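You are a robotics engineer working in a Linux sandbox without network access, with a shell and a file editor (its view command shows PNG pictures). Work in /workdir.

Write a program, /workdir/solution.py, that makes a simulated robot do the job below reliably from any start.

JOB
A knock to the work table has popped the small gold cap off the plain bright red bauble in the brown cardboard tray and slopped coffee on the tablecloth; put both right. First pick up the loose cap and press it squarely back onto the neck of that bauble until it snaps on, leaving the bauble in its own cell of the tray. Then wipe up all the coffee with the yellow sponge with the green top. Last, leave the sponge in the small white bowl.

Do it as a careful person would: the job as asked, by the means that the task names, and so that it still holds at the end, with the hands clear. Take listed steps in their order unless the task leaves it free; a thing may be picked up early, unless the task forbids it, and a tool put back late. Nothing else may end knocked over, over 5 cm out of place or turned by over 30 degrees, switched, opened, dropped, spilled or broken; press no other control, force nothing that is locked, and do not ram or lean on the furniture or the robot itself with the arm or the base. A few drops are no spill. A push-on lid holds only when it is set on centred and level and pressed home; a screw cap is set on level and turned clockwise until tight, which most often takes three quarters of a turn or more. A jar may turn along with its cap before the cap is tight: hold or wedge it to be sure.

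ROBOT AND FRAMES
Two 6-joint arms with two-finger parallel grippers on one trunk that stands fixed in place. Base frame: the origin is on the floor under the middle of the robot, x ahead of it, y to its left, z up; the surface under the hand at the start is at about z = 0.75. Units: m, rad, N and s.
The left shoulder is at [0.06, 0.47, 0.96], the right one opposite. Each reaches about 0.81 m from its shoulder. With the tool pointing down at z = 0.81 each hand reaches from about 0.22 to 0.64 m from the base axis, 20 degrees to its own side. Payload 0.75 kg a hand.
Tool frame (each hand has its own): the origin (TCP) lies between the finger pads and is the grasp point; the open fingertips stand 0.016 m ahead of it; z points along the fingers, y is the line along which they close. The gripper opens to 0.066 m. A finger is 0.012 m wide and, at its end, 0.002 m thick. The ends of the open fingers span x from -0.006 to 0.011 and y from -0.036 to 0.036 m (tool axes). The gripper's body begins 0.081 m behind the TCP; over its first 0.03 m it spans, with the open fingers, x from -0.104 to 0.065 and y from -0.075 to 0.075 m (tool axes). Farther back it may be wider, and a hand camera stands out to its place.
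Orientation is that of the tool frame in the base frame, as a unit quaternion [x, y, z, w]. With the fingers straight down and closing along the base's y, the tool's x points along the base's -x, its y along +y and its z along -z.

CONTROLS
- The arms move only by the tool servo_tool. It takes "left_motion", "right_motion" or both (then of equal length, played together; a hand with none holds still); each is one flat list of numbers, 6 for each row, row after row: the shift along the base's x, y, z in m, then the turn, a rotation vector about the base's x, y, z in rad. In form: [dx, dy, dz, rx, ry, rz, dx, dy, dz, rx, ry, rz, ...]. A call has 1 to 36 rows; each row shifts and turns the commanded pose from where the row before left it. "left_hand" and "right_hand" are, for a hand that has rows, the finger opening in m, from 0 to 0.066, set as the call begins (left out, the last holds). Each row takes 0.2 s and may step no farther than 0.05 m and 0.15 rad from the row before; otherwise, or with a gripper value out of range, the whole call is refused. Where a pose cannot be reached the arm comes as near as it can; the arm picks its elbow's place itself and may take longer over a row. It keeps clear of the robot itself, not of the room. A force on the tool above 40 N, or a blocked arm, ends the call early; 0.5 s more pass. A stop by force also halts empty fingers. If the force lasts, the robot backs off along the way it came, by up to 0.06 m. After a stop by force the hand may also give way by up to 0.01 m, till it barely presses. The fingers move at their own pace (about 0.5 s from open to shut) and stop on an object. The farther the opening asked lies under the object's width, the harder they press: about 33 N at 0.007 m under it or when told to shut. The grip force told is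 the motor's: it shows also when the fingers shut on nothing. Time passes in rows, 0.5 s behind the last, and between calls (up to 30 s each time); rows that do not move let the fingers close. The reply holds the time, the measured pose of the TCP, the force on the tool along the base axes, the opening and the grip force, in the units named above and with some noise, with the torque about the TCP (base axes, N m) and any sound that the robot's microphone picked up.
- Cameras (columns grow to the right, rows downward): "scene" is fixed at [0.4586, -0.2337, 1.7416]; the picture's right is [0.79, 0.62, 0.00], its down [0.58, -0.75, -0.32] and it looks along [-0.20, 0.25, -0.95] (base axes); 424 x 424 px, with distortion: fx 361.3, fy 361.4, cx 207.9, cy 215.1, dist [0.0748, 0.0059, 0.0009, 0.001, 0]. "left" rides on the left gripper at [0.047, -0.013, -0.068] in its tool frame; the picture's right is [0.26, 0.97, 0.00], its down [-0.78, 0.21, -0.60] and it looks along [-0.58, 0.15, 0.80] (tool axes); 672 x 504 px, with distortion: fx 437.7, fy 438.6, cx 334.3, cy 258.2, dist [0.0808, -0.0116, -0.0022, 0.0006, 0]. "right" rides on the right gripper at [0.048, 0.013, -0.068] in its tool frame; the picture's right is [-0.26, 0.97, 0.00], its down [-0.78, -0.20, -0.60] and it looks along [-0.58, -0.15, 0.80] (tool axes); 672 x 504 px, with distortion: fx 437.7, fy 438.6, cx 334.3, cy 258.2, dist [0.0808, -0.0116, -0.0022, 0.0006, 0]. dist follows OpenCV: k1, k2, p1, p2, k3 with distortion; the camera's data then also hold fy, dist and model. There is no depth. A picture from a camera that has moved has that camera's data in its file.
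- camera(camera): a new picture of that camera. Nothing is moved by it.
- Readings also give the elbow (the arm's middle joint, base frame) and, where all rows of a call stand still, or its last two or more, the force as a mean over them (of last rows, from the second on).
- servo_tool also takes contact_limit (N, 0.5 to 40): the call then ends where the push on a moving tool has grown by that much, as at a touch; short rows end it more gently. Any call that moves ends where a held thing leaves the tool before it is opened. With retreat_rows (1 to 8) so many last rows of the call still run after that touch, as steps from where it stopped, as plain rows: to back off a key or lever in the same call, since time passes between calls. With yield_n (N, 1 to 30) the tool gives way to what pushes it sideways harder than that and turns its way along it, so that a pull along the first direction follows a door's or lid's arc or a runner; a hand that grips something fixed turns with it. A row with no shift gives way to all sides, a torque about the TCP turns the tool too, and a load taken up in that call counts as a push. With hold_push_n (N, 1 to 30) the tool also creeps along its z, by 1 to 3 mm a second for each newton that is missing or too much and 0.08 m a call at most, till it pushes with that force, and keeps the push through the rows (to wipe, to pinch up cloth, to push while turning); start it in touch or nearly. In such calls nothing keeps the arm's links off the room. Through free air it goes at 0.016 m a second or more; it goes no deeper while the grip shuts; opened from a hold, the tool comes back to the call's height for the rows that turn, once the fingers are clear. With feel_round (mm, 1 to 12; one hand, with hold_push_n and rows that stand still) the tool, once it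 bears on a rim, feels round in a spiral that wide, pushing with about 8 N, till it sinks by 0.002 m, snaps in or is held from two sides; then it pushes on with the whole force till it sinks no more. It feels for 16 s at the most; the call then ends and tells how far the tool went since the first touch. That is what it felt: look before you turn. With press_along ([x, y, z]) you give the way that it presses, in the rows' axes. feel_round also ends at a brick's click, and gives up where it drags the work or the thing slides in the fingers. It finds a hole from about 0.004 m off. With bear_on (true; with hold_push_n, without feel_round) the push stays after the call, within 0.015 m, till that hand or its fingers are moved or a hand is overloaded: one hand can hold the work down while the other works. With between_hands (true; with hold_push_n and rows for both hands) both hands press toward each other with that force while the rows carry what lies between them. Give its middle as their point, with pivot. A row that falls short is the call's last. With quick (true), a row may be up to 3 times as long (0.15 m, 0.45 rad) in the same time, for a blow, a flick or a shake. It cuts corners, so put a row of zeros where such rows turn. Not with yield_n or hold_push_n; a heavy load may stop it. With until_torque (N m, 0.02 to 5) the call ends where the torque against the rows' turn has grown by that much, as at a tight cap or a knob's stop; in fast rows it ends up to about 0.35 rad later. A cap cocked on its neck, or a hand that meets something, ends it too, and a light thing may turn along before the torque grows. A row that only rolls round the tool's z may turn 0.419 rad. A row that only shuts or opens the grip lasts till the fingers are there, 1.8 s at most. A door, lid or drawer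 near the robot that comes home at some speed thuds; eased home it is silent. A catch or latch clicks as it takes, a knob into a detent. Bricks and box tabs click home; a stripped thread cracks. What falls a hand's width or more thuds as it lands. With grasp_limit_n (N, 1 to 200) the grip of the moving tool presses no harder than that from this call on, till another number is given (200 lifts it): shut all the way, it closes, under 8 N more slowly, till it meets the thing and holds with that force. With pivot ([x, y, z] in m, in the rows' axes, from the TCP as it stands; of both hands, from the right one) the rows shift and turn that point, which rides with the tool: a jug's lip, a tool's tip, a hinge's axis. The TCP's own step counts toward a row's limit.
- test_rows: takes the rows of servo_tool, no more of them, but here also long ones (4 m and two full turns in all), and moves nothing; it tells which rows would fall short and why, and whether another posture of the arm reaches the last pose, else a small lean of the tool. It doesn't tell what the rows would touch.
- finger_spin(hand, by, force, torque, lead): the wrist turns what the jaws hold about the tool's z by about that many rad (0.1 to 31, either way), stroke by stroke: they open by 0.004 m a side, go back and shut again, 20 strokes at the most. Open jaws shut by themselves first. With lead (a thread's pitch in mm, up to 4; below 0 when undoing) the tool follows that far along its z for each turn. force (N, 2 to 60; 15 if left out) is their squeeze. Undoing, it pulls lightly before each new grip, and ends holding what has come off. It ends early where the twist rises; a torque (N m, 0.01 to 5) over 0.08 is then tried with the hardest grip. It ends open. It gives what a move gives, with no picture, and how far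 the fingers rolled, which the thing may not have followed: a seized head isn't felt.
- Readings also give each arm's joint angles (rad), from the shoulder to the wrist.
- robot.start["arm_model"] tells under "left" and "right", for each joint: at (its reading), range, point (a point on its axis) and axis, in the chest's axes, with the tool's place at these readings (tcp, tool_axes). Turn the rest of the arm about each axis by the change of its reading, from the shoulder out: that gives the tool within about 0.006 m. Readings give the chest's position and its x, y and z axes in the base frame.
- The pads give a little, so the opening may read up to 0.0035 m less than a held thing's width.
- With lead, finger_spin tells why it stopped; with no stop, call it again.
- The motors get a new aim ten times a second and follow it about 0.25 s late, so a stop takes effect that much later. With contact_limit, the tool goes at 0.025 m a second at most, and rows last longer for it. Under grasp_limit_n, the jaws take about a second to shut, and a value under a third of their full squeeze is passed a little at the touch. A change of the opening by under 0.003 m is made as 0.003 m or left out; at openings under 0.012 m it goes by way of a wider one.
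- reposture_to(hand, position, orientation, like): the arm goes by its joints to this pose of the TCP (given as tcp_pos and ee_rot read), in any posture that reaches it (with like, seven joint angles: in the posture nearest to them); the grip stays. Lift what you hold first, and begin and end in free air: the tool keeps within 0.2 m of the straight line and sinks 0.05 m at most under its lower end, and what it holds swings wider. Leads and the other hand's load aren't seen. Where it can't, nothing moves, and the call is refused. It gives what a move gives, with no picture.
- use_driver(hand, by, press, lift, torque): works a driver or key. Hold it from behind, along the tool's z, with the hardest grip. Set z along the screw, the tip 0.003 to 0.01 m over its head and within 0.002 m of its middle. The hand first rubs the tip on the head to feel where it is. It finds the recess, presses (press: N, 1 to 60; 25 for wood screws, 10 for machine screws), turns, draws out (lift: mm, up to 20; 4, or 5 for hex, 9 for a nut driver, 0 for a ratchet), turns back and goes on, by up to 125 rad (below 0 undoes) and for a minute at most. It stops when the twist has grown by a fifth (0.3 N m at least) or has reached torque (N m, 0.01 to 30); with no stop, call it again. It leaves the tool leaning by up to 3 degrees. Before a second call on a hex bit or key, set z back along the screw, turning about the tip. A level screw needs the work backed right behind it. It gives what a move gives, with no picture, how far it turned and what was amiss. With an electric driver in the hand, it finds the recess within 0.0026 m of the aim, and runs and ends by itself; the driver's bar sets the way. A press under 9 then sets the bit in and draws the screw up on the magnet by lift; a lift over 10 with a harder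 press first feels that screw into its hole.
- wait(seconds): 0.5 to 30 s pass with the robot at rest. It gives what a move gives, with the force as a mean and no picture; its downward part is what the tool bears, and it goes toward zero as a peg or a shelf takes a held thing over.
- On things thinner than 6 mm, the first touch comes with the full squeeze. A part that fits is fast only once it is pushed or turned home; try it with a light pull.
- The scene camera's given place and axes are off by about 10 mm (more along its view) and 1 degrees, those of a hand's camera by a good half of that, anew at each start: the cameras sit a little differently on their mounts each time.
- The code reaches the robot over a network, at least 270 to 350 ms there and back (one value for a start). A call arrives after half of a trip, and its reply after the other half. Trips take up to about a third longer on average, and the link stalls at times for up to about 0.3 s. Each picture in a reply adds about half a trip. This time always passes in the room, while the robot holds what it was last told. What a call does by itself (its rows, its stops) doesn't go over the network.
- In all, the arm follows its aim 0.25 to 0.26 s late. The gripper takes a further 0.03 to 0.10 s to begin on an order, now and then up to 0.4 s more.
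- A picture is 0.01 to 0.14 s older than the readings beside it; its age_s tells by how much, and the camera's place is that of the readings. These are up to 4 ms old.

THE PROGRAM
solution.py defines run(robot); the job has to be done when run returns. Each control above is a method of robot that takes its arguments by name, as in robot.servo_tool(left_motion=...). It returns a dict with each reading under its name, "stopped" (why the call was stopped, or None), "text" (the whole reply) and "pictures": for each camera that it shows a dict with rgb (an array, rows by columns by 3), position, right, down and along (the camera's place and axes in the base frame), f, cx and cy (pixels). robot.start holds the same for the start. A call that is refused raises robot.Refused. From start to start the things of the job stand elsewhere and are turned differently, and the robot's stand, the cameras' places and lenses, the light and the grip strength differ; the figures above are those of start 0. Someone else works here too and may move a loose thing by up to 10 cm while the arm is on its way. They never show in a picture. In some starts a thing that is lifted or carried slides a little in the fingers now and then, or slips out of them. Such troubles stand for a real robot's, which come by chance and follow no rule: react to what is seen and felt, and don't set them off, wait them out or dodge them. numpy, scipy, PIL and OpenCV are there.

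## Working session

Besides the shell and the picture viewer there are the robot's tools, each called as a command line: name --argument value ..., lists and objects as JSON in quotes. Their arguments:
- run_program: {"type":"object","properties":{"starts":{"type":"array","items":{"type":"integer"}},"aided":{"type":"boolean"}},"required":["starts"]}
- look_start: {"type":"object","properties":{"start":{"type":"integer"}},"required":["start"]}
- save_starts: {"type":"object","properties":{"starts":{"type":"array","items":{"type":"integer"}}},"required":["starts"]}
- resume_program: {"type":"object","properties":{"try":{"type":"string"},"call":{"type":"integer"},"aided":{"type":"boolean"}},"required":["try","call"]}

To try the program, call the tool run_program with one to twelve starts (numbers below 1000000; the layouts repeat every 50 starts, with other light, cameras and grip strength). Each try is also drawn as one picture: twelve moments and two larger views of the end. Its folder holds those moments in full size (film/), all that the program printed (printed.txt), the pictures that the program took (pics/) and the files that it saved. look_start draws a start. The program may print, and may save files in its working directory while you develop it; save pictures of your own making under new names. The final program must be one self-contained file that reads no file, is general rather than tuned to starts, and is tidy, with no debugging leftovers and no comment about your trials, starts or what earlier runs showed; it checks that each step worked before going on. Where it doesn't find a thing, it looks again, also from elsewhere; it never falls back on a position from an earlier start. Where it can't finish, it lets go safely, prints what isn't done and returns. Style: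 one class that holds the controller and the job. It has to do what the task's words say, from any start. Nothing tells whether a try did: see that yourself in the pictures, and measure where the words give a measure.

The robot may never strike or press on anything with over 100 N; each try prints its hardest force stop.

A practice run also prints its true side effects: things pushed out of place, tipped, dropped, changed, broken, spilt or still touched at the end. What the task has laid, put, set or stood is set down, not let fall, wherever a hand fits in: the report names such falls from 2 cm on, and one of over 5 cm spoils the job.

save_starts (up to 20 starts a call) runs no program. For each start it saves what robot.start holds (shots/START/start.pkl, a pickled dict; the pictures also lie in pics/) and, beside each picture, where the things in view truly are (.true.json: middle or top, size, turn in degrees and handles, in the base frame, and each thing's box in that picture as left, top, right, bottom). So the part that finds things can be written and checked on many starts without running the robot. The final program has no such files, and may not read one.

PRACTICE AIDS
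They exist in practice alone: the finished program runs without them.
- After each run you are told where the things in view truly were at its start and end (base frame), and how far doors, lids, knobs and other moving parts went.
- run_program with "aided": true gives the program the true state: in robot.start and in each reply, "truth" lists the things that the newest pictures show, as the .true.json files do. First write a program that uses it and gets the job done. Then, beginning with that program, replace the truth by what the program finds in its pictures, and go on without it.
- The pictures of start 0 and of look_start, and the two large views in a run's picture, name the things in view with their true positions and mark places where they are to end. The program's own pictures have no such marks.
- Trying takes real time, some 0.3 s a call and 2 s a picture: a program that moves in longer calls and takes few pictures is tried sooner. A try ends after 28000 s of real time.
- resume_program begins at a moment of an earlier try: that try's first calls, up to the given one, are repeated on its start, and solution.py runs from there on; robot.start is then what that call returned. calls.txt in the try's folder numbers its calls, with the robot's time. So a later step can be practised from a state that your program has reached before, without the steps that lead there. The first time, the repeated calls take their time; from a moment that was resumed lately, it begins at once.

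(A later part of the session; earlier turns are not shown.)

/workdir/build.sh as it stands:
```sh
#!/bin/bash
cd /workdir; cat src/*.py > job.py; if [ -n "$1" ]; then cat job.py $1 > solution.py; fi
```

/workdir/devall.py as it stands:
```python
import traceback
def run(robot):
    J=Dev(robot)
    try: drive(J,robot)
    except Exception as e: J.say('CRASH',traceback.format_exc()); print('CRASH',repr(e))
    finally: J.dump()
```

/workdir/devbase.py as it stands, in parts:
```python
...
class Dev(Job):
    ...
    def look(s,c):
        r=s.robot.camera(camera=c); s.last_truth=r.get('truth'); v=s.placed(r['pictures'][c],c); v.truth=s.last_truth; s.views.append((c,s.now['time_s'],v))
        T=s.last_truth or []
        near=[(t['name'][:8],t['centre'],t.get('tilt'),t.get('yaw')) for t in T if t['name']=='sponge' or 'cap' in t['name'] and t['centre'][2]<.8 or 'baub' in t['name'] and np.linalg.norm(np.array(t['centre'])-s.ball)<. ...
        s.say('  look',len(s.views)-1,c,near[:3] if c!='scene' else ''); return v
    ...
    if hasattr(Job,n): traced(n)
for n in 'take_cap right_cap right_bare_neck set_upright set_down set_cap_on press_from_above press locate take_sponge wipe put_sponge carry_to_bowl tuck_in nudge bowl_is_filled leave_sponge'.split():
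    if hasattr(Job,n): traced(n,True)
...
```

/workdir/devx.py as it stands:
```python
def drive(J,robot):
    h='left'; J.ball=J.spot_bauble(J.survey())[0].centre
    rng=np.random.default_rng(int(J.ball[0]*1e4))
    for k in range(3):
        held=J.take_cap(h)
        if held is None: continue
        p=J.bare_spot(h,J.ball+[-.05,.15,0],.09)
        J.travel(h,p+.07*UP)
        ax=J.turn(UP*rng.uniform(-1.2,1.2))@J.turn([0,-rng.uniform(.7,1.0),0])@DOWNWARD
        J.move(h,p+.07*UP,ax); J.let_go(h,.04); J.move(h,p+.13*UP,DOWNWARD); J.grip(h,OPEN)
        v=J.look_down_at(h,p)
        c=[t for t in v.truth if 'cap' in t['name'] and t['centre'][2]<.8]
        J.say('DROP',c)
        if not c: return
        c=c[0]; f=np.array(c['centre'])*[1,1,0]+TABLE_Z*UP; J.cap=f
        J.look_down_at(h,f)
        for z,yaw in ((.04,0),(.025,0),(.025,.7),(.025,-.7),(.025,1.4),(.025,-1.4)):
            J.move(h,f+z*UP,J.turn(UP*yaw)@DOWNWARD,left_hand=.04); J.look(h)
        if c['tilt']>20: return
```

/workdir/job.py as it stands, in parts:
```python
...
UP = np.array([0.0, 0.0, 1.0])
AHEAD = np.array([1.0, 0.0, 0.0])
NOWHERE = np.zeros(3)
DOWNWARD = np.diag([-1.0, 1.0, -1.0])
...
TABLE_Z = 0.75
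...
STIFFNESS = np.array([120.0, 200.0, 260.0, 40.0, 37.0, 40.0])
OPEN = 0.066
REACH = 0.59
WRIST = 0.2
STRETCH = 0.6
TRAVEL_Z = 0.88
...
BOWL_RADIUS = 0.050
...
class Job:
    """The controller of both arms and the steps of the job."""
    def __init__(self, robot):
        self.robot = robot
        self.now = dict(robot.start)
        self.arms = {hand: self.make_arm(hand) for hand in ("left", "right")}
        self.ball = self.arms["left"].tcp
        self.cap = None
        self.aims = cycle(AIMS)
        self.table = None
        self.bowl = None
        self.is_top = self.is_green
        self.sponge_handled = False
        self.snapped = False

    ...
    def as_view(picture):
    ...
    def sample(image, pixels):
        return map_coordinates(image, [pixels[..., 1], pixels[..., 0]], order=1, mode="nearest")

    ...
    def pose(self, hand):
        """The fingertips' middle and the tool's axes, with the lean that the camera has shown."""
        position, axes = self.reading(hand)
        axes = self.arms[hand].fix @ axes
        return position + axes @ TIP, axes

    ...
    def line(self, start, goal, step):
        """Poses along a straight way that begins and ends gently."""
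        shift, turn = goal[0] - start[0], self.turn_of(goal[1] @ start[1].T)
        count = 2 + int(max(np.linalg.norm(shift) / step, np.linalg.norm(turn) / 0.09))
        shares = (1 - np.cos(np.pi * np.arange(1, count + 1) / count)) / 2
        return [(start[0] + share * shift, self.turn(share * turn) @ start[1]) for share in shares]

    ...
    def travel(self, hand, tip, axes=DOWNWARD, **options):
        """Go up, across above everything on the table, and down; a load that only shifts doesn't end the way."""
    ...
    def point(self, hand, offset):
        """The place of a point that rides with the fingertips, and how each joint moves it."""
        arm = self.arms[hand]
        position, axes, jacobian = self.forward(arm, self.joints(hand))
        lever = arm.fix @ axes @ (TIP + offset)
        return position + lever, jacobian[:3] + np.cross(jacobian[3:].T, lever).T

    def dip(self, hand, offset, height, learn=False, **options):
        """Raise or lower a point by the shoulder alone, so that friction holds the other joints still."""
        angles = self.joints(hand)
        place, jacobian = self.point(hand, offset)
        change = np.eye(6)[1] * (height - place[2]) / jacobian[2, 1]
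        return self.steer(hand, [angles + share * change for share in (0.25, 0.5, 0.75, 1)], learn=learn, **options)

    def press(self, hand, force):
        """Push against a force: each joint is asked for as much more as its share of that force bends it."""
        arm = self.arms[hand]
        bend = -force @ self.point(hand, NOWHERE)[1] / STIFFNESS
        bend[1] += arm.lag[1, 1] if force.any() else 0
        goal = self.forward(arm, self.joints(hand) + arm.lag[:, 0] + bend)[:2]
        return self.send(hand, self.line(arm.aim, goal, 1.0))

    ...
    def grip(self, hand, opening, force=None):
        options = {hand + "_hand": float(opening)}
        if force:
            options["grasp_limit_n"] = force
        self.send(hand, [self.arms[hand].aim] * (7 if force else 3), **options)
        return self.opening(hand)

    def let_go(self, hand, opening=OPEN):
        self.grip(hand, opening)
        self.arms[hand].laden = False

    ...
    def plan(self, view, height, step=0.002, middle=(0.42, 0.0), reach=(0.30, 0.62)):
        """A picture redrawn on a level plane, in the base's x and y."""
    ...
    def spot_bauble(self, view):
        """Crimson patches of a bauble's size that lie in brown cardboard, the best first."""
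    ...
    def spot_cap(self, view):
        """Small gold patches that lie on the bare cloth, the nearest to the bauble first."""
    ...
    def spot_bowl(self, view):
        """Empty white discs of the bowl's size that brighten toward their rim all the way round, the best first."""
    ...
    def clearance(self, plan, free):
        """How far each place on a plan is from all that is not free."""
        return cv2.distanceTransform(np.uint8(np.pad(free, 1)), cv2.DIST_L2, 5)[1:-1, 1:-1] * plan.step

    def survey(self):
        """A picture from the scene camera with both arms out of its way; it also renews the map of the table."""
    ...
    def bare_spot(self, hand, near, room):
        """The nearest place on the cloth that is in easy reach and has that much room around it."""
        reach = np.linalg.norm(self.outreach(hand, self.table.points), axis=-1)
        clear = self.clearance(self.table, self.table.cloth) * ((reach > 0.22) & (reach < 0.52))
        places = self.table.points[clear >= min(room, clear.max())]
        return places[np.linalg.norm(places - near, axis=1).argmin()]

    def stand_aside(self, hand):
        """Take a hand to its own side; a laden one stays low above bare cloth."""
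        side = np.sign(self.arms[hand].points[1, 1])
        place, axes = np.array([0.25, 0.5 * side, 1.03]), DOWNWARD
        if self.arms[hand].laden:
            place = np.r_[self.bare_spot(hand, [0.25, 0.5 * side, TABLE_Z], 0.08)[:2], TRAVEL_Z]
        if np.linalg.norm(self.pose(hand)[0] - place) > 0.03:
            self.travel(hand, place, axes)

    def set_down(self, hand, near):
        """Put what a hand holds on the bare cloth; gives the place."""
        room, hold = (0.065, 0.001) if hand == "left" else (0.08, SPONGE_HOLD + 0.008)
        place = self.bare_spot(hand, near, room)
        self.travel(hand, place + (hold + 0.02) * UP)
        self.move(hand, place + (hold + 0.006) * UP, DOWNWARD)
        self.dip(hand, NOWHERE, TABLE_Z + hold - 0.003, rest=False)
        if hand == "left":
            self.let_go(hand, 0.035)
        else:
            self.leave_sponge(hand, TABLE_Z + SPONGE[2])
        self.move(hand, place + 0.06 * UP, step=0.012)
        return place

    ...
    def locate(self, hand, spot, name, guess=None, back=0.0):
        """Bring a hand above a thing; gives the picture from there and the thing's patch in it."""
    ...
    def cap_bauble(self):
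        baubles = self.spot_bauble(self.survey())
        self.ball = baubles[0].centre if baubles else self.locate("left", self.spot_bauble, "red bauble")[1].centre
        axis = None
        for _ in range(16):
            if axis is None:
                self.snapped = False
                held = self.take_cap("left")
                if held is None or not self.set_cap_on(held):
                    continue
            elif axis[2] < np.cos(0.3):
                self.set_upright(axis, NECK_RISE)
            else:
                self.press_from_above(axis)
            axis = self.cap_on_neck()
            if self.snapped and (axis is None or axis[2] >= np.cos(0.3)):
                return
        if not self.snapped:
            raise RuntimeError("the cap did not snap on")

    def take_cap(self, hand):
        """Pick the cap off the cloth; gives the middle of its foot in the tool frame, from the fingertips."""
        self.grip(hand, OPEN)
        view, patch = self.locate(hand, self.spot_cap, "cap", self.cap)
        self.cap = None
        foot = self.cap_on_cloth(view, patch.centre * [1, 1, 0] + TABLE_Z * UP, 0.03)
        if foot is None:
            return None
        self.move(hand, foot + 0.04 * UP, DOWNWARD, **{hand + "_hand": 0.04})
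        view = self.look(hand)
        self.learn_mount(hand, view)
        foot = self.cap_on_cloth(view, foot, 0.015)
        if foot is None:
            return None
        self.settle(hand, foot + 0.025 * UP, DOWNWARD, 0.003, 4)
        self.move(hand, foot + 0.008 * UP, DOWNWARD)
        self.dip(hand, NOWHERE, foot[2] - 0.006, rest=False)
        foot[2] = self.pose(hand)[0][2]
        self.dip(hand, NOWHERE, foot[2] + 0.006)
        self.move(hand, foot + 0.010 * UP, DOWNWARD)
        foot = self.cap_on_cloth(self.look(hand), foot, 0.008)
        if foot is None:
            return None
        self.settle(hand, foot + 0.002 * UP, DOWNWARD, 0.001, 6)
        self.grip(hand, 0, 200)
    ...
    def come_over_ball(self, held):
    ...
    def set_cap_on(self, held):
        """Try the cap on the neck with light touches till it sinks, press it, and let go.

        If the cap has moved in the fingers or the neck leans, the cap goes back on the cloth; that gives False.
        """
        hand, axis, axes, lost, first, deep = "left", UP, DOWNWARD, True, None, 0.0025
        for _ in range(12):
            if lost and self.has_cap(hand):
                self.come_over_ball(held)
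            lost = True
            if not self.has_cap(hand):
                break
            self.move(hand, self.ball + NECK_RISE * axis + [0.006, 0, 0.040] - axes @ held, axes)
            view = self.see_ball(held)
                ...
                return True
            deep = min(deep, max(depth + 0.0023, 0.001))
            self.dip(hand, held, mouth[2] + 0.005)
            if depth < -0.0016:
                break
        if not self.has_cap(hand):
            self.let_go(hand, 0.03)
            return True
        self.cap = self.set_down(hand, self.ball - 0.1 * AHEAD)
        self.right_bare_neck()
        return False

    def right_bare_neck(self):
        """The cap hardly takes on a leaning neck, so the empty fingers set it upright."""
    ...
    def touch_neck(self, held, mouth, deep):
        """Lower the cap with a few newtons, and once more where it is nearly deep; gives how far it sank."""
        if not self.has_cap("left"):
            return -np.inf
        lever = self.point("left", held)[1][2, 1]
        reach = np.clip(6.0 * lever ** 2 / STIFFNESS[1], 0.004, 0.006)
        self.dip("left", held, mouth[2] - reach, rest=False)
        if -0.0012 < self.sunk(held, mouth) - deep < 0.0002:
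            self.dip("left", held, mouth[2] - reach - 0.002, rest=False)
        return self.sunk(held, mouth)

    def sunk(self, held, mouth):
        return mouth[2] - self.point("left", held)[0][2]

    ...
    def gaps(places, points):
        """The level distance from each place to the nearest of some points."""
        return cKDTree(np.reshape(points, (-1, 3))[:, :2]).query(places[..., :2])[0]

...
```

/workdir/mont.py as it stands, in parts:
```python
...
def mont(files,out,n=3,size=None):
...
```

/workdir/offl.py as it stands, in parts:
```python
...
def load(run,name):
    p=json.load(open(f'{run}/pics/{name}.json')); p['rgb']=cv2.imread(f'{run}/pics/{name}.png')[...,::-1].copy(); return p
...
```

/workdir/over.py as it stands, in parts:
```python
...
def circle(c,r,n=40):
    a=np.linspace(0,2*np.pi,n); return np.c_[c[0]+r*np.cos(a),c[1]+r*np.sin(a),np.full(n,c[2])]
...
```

```bash
cd /workdir && cp final_v4.py solution.py; grep -h -A6 "> set_down" runs/065_start322/log.txt runs/053_start309/log.txt | cut -c1-150 | head -40
```

```text
t100 > set_down (left [275.2 281.3 784.4])
t105    . l [294.6 340.8 773.6] F [-2.3  0.6 -5.5] w 14.8 g 32 q [ 28  11 136   0  34  29]  
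t107    . l [296.4 339.4 756.9] F [ 1.4 -0.7 -2.6] w 14.8 g 32 q [ 29  15 136  -1  31  29]  
t109    . l [293.6 341.3 751.7] F [-5.1  2.7 17.1] w 14.8 g 32 q [ 29  16 136  -1  31  29]  
t110    . l [292.6 344.7 750.5] F [-4.9  8.8 17.1] w 33.3 g 0 q [ 28  16 136  -1  31  29]  
t113    . l [298.9 338.5 812.6] F [ 2.5 -0.5  1.8] w 34.8 g 0 q [ 29   5 133   0  45  29]  
t113 set_down [296. 340. 750.]
--
t282 > set_down (left [273.3 282.  784.4])
t287    . l [295.8 339.  775.5] F [-3.2  1.5 -3.5] w 14.4 g 32 q [ 30  10 137  -2  32  31]  
t289    . l [296.3 339.9 756.8] F [ 1.9 -1.  -2.7] w 14.4 g 32 q [ 29  14 137  -2  29  31]  
t291    . l [293.2 341.2 752.6] F [-6.3  6.1 15.9] w 14.4 g 32 q [ 30  15 137  -3  29  32]  
t292    . l [291.6 342.7 750.5] F [-3.6  3.4  8.7] w 34.0 g 0 q [ 29  16 137  -2  29  31]  
t295    . l [296.8 340.  810.2] F [-1.6  0.7 -2.7] w 34.4 g 0 q [ 29   5 134  -2  43  31]  
t295 set_down [296. 340. 750.]
--
t205 > set_down (left [267.9 330.9 783.5])
t210    . l [266.9 329.8 773.9] F [ 2.7 -3.4 -2.9] w 14.7 g 33 q [ 35   8 142  -3  29  38]  
t212    . l [268.6 331.  757.6] F [-0.6  2.  -5.5] w 14.7 g 33 q [ 35  12 142  -4  26  38]  
t214    . l [265.2 333.1 752. ] F [-7.7  6.2 16.6] w 14.7 g 33 q [ 35  13 142  -4  26  38]  
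t217    . l [265.1 332.8 752. ] F [-2.3 -0.1 -0.8] w 34.8 g 0 q [ 35  13 142  -4  26  38]  
t220    . l [270.8 327.  811.9] F [ 2.2 -2.6 -0.8] w 34.8 g 0 q [ 35   1 139  -2  40  36]  
t220 set_down [268. 330. 750.]
--
t395 > set_down (left [267.8 331.  783.4])
t400    . l [268.  331.1 773.6] F [-1.7  0.8 -2.4] w 14.5 g 33 q [ 35   8 142  -3  30  37]  
t402    . l [267.3 333.1 757. ] F [-1.   0.9 -4.5] w 14.5 g 33 q [ 34  12 142  -3  27  37]  
t404    . l [264.2 335.1 751.9] F [-5.2  2.4 18.3] w 14.5 g 33 q [ 34  13 142  -3  27  37]  
t407    . l [264.1 334.7 751.9] F [-1.6 -0.5 -0.4] w 34.5 g 0 q [ 34  13 142  -3  27  36]  
t410    . l [270.2 330.9 811.9] F [-1.3 -0.2 -1.5] w 34.5 g 0 q [ 34   1 139  -2  41  36]  
t410 set_down [268. 332. 750.]
--
t520 > set_down (left [267.5 332.  783.2])
t525    . l [267.6 330.9 773.6] F [-3.3  0.9 -3.3] w 14.5 g 33 q [ 34   8 142  -3  30  37]  
t527    . l [267.5 332.4 757.8] F [-3.8  2.5 -1.6] w 14.5 g 33 q [ 34  12 142  -3  27  37]  
t529    . l [264.2 333.7 751.6] F [-4.7 -0.1 16.5] w 14.5 g 33 q [ 34  13 142  -2  26  36]  
t532    . l [264.1 333.3 751.6] F [-2.2  0.4 -1.4] w 34.5 g 0 q [ 34  13 142  -2  26  36]  
t534    . l [269.4 330.9 810.6] F [ 2.   0.2 -0.2] w 34.5 g 0 q [ 34   1 139  -1  40  35]  
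t534 set_down [268. 332. 750.]
```

```bash
cd /workdir && cp -r src src_v4 && python - <<'E'
import re
def sub(path,a,b):
    s=open(path).read(); assert s.count(a)==1,(path,a,s.count(a)); open(path,'w').write(s.replace(a,b))
sub('src/05_init.py' if 'self.ball = self.arms' in open('src/05_init.py').read() else 'src/00_head.py','self.ball = self.arms["left"].tcp','self.ball = None')
sub('src/00_head.py','REACH = 0.59\n','REACH = 0.59\nLEAST_REACH = {"left": 0.31, "right": 0.22}\n')
sub('src/38_seek.py','((reach > 0.22) & (reach < 0.52))','((reach > LEAST_REACH[hand]) & (reach < 0.52))')
sub('src/38_seek.py','''        if hand == "left":
            self.let_go(hand, 0.035)''','''        if hand == "left":
            self.press(hand, NOWHERE)
            self.let_go(hand, 0.035)''')
sub('src/38_seek.py','''    def stand_aside(self, hand):''','''    def way_round(self, start, goal):
        """The corner of a short way that keeps above the bare cloth for as long as it can."""
        table = self.table
        bare = self.clearance(table, table.cloth) > 0.025
        corners, cost = table.points[bare][::7], 0
        for end in (start, goal):
            cells = (np.linspace(corners, end, 40) - table.points[0, 0]) / table.step
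            cost += self.gaps(corners, end) * (5 - 4 * self.sample(bare * 1.0, cells[..., 1::-1]).mean(0))
        return np.r_[corners[cost.argmin(), :2], TRAVEL_Z]

    def stand_aside(self, hand):''')
sub('src/15_arm.py','''    def press(self, hand, force):''','''    def touch(self, hand, offset, height):
        """Lower a point till it bears with a few newtons on what lies at that height."""
        lever = self.point(hand, offset)[1][2, 1]
        self.dip(hand, offset, height - np.clip(6.0 * lever ** 2 / STIFFNESS[1], 0.004, 0.006), rest=False)

    def press(self, hand, force):''')
sub('src/40_cap.py','''        baubles = self.spot_bauble(self.survey())
        self.ball = baubles[0].centre if baubles else self.locate("left", self.spot_bauble, "red bauble")[1].centre
        axis = None
        for _ in range(16):
            if axis is None:
                self.snapped = False
                held = self.take_cap("left")
                if held is None or not self.set_cap_on(held):
                    continue
''','''        axis = None
        for _ in range(16):
            if axis is None:
                self.snapped = False
                held = self.fetch_cap()
                if held is None or not self.set_cap_on(held):
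                    continue
''')
sub('src/40_cap.py','''    def take_cap(self, hand):
        """Pick the cap off the cloth; gives the middle of its foot in the tool frame, from the fingertips."""
        self.grip(hand, OPEN)
''','''    def fetch_cap(self):
        """Make the bauble ready, and bring the cap to its side of the tray; gives how the cap is held, or None."""
        hand = "left"
        self.grip(hand, OPEN)
        self.come_over_ball(None)
        self.right_bare_neck()
        fix = self.arms[hand].fix
        held = self.take_cap(hand)
        if held is not None:
            self.arms[hand].fix = fix
            self.travel(hand, self.way_round(self.pose(hand)[0], self.ball))
        return held

    def take_cap(self, hand):
        """Pick the cap off the cloth; gives the middle of its foot in the tool frame, from the fingertips."""
        self.grip(hand, OPEN)
        self.arms[hand].mount_views.clear()
''')
sub('src/40_cap.py','self.dip(hand, NOWHERE, foot[2] - 0.006, rest=False)','self.touch(hand, NOWHERE, foot[2])')
sub('src/40_cap.py','"left", UP, DOWNWARD, True, None, 0.0025','"left", UP, DOWNWARD, False, None, 0.0025')
sub('src/40_cap.py','''        self.cap = self.set_down(hand, self.ball - 0.1 * AHEAD)
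        self.right_bare_neck()
''','''        self.cap = self.set_down(hand, self.ball - 0.1 * AHEAD)
''')
sub('src/40_cap.py','''        lever = self.point("left", held)[1][2, 1]
        reach = np.clip(6.0 * lever ** 2 / STIFFNESS[1], 0.004, 0.006)
        self.dip("left", held, mouth[2] - reach, rest=False)
        if -0.0012 < self.sunk(held, mouth) - deep < 0.0002:
            self.dip("left", held, mouth[2] - reach - 0.002, rest=False)
''','''        self.touch("left", held, mouth[2])
        if -0.0012 < self.sunk(held, mouth) - deep < 0.0002:
            self.touch("left", held, mouth[2] - 0.002)
''')
E
cp devx.py devx_drop.py; cat > t_route.py <<'E'
import pickle,sys,numpy as np,cv2,json,glob
exec(open('job.py').read())
from mont import mont
class R: Refused=Exception
ims=[]
for d in sorted(glob.glob('runs/071_start*')):
    pics=sorted(glob.glob(d+'/pics/*_scene.json'))
    s=pickle.load(open('shots/0/start.pkl','rb')); r=R(); r.start=s; J=Job(r)
    p=json.load(open(pics[1])); p['rgb']=cv2.imread(pics[1][:-5]+'.png')[...,::-1]
    v=J.as_view(p); J.table=J.plan(v,TABLE_Z); J.ball=J.spot_bauble(v)[0].centre; cap=J.spot_cap(v)[0].centre
    via=J.way_round(cap,J.ball); down=J.bare_spot('left',J.ball-.1*AHEAD,.065); via2=J.way_round(down,J.ball)
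    T=J.table; im=np.uint8(np.clip(np.dstack([T.blue,T.green,T.red])*200,0,255)).copy()
    px=lambda q:tuple(int(x) for x in ((q-T.points[0,0])/T.step)[1::-1])
    for a,b,c in ((cap,via,(0,0,255)),(via,J.ball,(0,0,255)),(down,via2,(255,0,0)),(via2,J.ball,(255,0,0))): cv2.line(im,px(a),px(b),c,1)
    cv2.circle(im,px(down),4,(255,0,0),1)
    ims.append(cv2.resize(im[::-1,::-1][60:,:400],None,fx=1,fy=1))
    print(d[-3:],cap.round(3),via.round(3),J.ball.round(3),down.round(3))
mont(ims,'tmp/a.png',4,(400,240))
E
./build.sh; python t_route.py
```

```text
356 [0.276 0.052 0.755] [0.294 0.294 0.88 ] [0.356 0.312 0.784] [0.368 0.422 0.75 ]
357 [0.3   0.027 0.755] [0.322 0.28  0.88 ] [0.384 0.288 0.784] [0.362 0.396 0.75 ]
358 [ 0.301 -0.02   0.755] [0.324 0.21  0.88 ] [0.384 0.234 0.784] [0.342 0.338 0.75 ]
359 [0.282 0.085 0.755] [0.302 0.334 0.88 ] [0.367 0.343 0.784] [0.37  0.452 0.75 ]
360 [0.279 0.071 0.755] [0.302 0.33  0.88 ] [0.365 0.328 0.784] [0.54  0.328 0.75 ]
361 [ 0.279 -0.034  0.755] [0.302 0.224 0.88 ] [0.366 0.226 0.784] [0.34  0.336 0.75 ]
362 [0.284 0.097 0.755] [0.304 0.348 0.88 ] [0.367 0.355 0.784] [0.31  0.028 0.75 ]
363 [ 0.258 -0.015  0.755] [0.276 0.224 0.88 ] [0.345 0.248 0.784] [0.35  0.358 0.75 ]
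364 [0.318 0.028 0.755] [0.334 0.272 0.88 ] [0.398 0.288 0.784] [0.36  0.392 0.75 ]
365 [0.28  0.016 0.755] [0.3   0.252 0.88 ] [0.361 0.271 0.784] [0.358 0.382 0.75 ]
366 [0.289 0.01  0.755] [0.308 0.258 0.88 ] [0.37  0.266 0.784] [0.282 0.224 0.75 ]
367 [0.283 0.001 0.755] [0.298 0.242 0.88 ] [0.363 0.259 0.784] [0.352 0.366 0.75 ]
```

View /workdir/tmp/a.png

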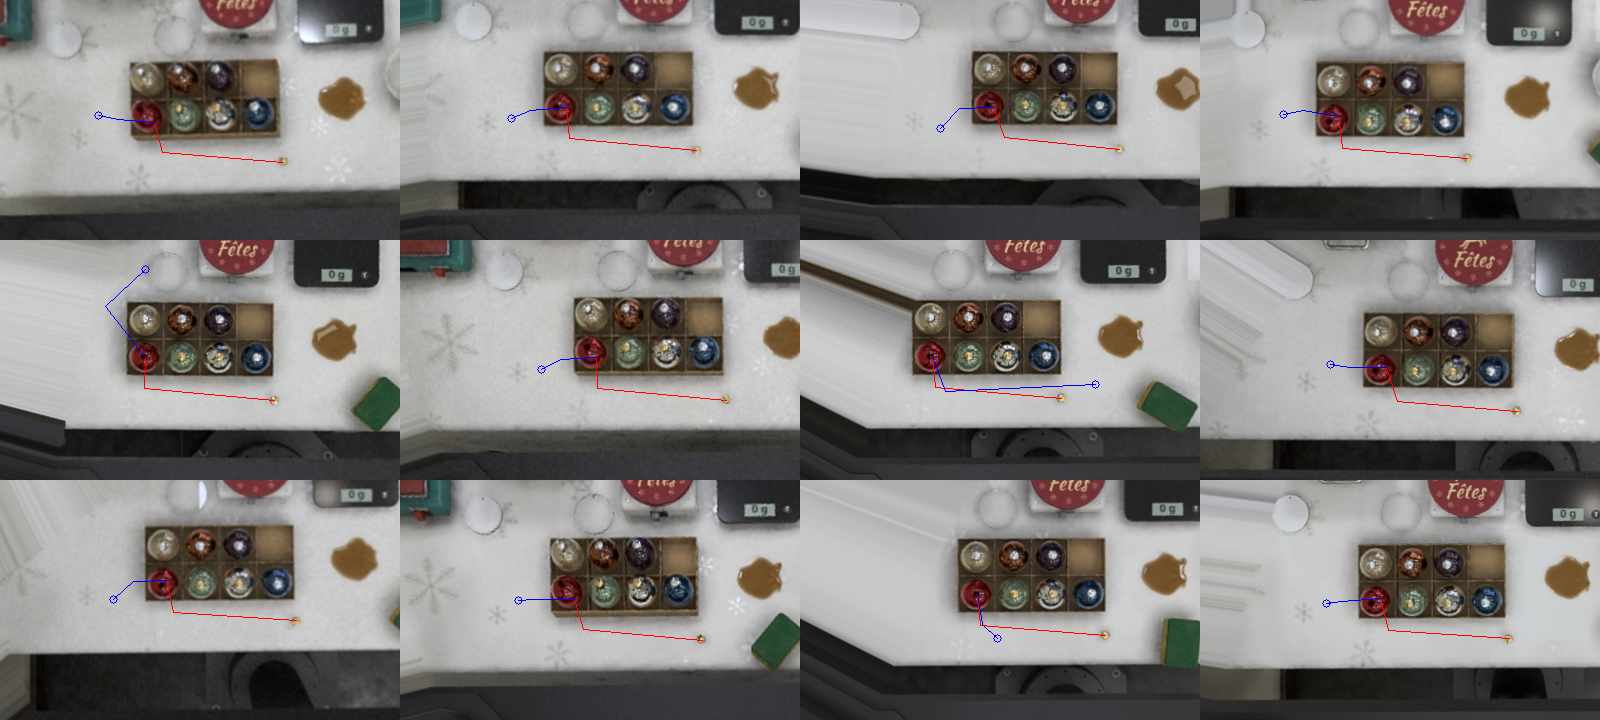

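```bash
cd /workdir && python - <<'E'
def sub(path,a,b):
    s=open(path).read(); assert s.count(a)==1,(path,a,s.count(a)); open(path,'w').write(s.replace(a,b))
sub('src/38_seek.py','''        """The nearest place on the cloth that is in easy reach and has that much room around it."""''','''        """A near place on the cloth that is in easy reach and has that much room around it, or almost."""''')
sub('src/38_seek.py','''        places = self.table.points[clear >= min(room, clear.max())]
        return places[np.linalg.norm(places - near, axis=1).argmin()]''','''        cost = self.gaps(self.table.points, near) + 15 * np.maximum(room - clear, 0)
        return self.table.points.reshape(-1, 3)[cost.argmin()]''')
E
cat > t_route2.py <<'E'
import pickle,sys,numpy as np,cv2,json,glob
exec(open('job.py').read())
class R: Refused=Exception
s=pickle.load(open('shots/0/start.pkl','rb')); r=R(); r.start=s; J=Job(r)
for d in sorted(glob.glob('runs/071_start*')+glob.glob('runs/067_start*')+glob.glob('runs/066_start*')+glob.glob('runs/065_start*')):
    pics=sorted(glob.glob(d+'/pics/*_scene.json'))
    p=json.load(open(pics[1])); p['rgb']=cv2.imread(pics[1][:-5]+'.png')[...,::-1]
    v=J.as_view(p); T=J.table=J.plan(v,TABLE_Z); J.ball=J.spot_bauble(v)[0].centre
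    for bowl in J.spot_bowl(v)[:1]: T.cloth &= np.linalg.norm((T.points - bowl.centre)[..., :2], axis=-1) > BOWL_RADIUS
    C=J.clearance(T,T.cloth); at=lambda q:C[tuple(np.round((q-T.points[0,0])/T.step).astype(int)[:2])]
    down=J.bare_spot('left',J.ball-.1*AHEAD,.065); park=J.bare_spot('right',[.25,-.5,TABLE_Z],.08); sp=J.bare_spot('right',[.44,-.25,TABLE_Z],.08)
    print(d[-3:],(down-J.ball)[:2].round(3),'%.3f'%at(down),park[:2].round(2),'%.3f'%at(park),sp[:2].round(2),'%.3f'%at(sp))
E
./build.sh; python t_route2.py
```

```text
322 [-0.09 -0.  ] 0.056 [ 0.31 -0.49] 0.080 [ 0.35 -0.34] 0.080
323 [-0.078  0.094] 0.065 [ 0.36 -0.49] 0.080 [ 0.38 -0.19] 0.081
324 [-0.035  0.107] 0.067 [ 0.32 -0.5 ] 0.080 [ 0.4  -0.23] 0.079
325 [-0.061  0.106] 0.065 [ 0.35 -0.5 ] 0.080 [ 0.46 -0.21] 0.080
326 [-0.02   0.107] 0.066 [ 0.32 -0.5 ] 0.080 [ 0.45 -0.22] 0.080
327 [-0.034  0.11 ] 0.066 [ 0.31 -0.5 ] 0.080 [ 0.44 -0.43] 0.080
328 [0.005 0.106] 0.066 [ 0.28 -0.5 ] 0.092 [ 0.52 -0.24] 0.080
329 [-0.067  0.098] 0.066 [ 0.38 -0.5 ] 0.080 [ 0.43 -0.2 ] 0.080
330 [-0.024  0.111] 0.066 [ 0.31 -0.46] 0.080 [ 0.35 -0.33] 0.080
331 [-0.022  0.106] 0.066 [ 0.32 -0.44] 0.080 [ 0.38 -0.38] 0.080
332 [-0.094 -0.058] 0.056 [ 0.28 -0.5 ] 0.090 [ 0.42 -0.38] 0.080
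333 [-0.093 -0.071] 0.056 [ 0.28 -0.5 ] 0.080 [ 0.38 -0.35] 0.080
334 [-0.013  0.109] 0.066 [ 0.31 -0.49] 0.080 [ 0.37 -0.21] 0.080
335 [-0.007  0.112] 0.066 [ 0.37 -0.49] 0.080 [ 0.36 -0.22] 0.080
336 [0.035 0.107] 0.066 [ 0.36 -0.45] 0.080 [ 0.54 -0.26] 0.078
337 [0.028 0.111] 0.067 [ 0.28 -0.45] 0.070 [ 0.44 -0.25] 0.081
338 [-0.034  0.111] 0.066 [ 0.32 -0.5 ] 0.080 [ 0.37 -0.2 ] 0.080
339 [-0.015  0.103] 0.066 [ 0.28 -0.5 ] 0.082 [ 0.44 -0.24] 0.080
340 [0.017 0.105] 0.066 [ 0.29 -0.5 ] 0.080 [ 0.51 -0.22] 0.080
341 [-0.077  0.091] 0.066 [ 0.37 -0.5 ] 0.080 [ 0.39 -0.32] 0.080
342 [-0.033  0.106] 0.066 [ 0.33 -0.39] 0.080 [ 0.45 -0.34] 0.080
343 [-0.05   0.106] 0.066 [ 0.36 -0.5 ] 0.080 [ 0.38 -0.2 ] 0.080
344 [-0.009  0.109] 0.066 [ 0.31 -0.44] 0.076 [ 0.32 -0.12] 0.080
345 [-0.055  0.104] 0.067 [ 0.36 -0.48] 0.080 [ 0.42 -0.29] 0.080
346 [-0.074  0.095] 0.066 [ 0.43 -0.46] 0.080 [ 0.37 -0.24] 0.080
347 [-0.004  0.105] 0.066 [ 0.31 -0.51] 0.080 [ 0.52 -0.23] 0.081
348 [-0.018  0.103] 0.066 [ 0.28 -0.51] 0.080 [ 0.46 -0.24] 0.080
349 [-0.094 -0.077] 0.058 [ 0.29 -0.52] 0.080 [ 0.48 -0.21] 0.080
350 [-0.055  0.105] 0.066 [ 0.37 -0.5 ] 0.080 [ 0.42 -0.32] 0.080
351 [0.029 0.109] 0.067 [ 0.28 -0.44] 0.080 [ 0.4 -0.4] 0.080
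352 [-0.08   0.092] 0.066 [ 0.36 -0.5 ] 0.080 [ 0.42 -0.4 ] 0.080
353 [-0.002  0.122] 0.066 [ 0.3 -0.3] 0.080 [ 0.33 -0.23] 0.080
354 [0.008 0.113] 0.066 [ 0.28 -0.5 ] 0.082 [ 0.5  -0.25] 0.080
355 [-0.007  0.107] 0.066 [ 0.3 -0.5] 0.080 [ 0.35 -0.22] 0.080
356 [0.012 0.11 ] 0.066 [ 0.3  -0.49] 0.080 [ 0.3  -0.22] 0.080
357 [-0.022  0.108] 0.066 [ 0.32 -0.48] 0.080 [ 0.34 -0.36] 0.080
358 [-0.042  0.104] 0.066 [ 0.31 -0.48] 0.080 [ 0.34 -0.39] 0.080
359 [0.003 0.109] 0.066 [ 0.3 -0.4] 0.080 [ 0.43 -0.33] 0.080
360 [-0.091 -0.084] 0.054 [ 0.29 -0.5 ] 0.080 [ 0.44 -0.18] 0.080
361 [-0.026  0.11 ] 0.066 [ 0.3  -0.45] 0.080 [ 0.56 -0.32] 0.080
362 [-0.091 -0.109] 0.054 [ 0.3 -0.5] 0.080 [ 0.42 -0.36] 0.080
363 [0.005 0.11 ] 0.066 [ 0.28 -0.5 ] 0.084 [ 0.35 -0.39] 0.080
364 [-0.038  0.104] 0.066 [ 0.34 -0.5 ] 0.080 [ 0.36 -0.35] 0.080
365 [-0.003  0.111] 0.066 [ 0.3  -0.45] 0.080 [ 0.3  -0.31] 0.080
366 [-0.088 -0.014] 0.054 [ 0.31 -0.5 ] 0.080 [ 0.31 -0.26] 0.080
367 [-0.011  0.107] 0.066 [ 0.37 -0.37] 0.078 [ 0.37 -0.36] 0.078
```

```bash
cd /workdir && printf 'def drive(J,robot): J.run()\n' > devx.py && sed -i "s/for n in 'take_cap right_cap/for n in 'fetch_cap take_cap right_cap/" devall.py && sed -i "s/near=\[(t\['name'\]\[:8\],t\['centre'\],t.get('tilt'),t.get('yaw')) for t in T if t\['name'\]=='sponge' or 'cap' in t\['name'\] and t\['centre'\]\[2\]<.8 or 'baub' in t\['name'\] and np/near=[(t['name'][:8],t['centre'],t.get('tilt'),t.get('yaw')) for t in T if t['name']=='sponge' or 'cap' in t['name'] and t['centre'][2]<.8 or 'baub' in t['name'] and s.ball is not None and np/" devbase.py && grep -c "s.ball is not None" devbase.py && cat devbase.py devall.py devx.py > dev.py && ./build.sh dev.py
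```

```text
1
```

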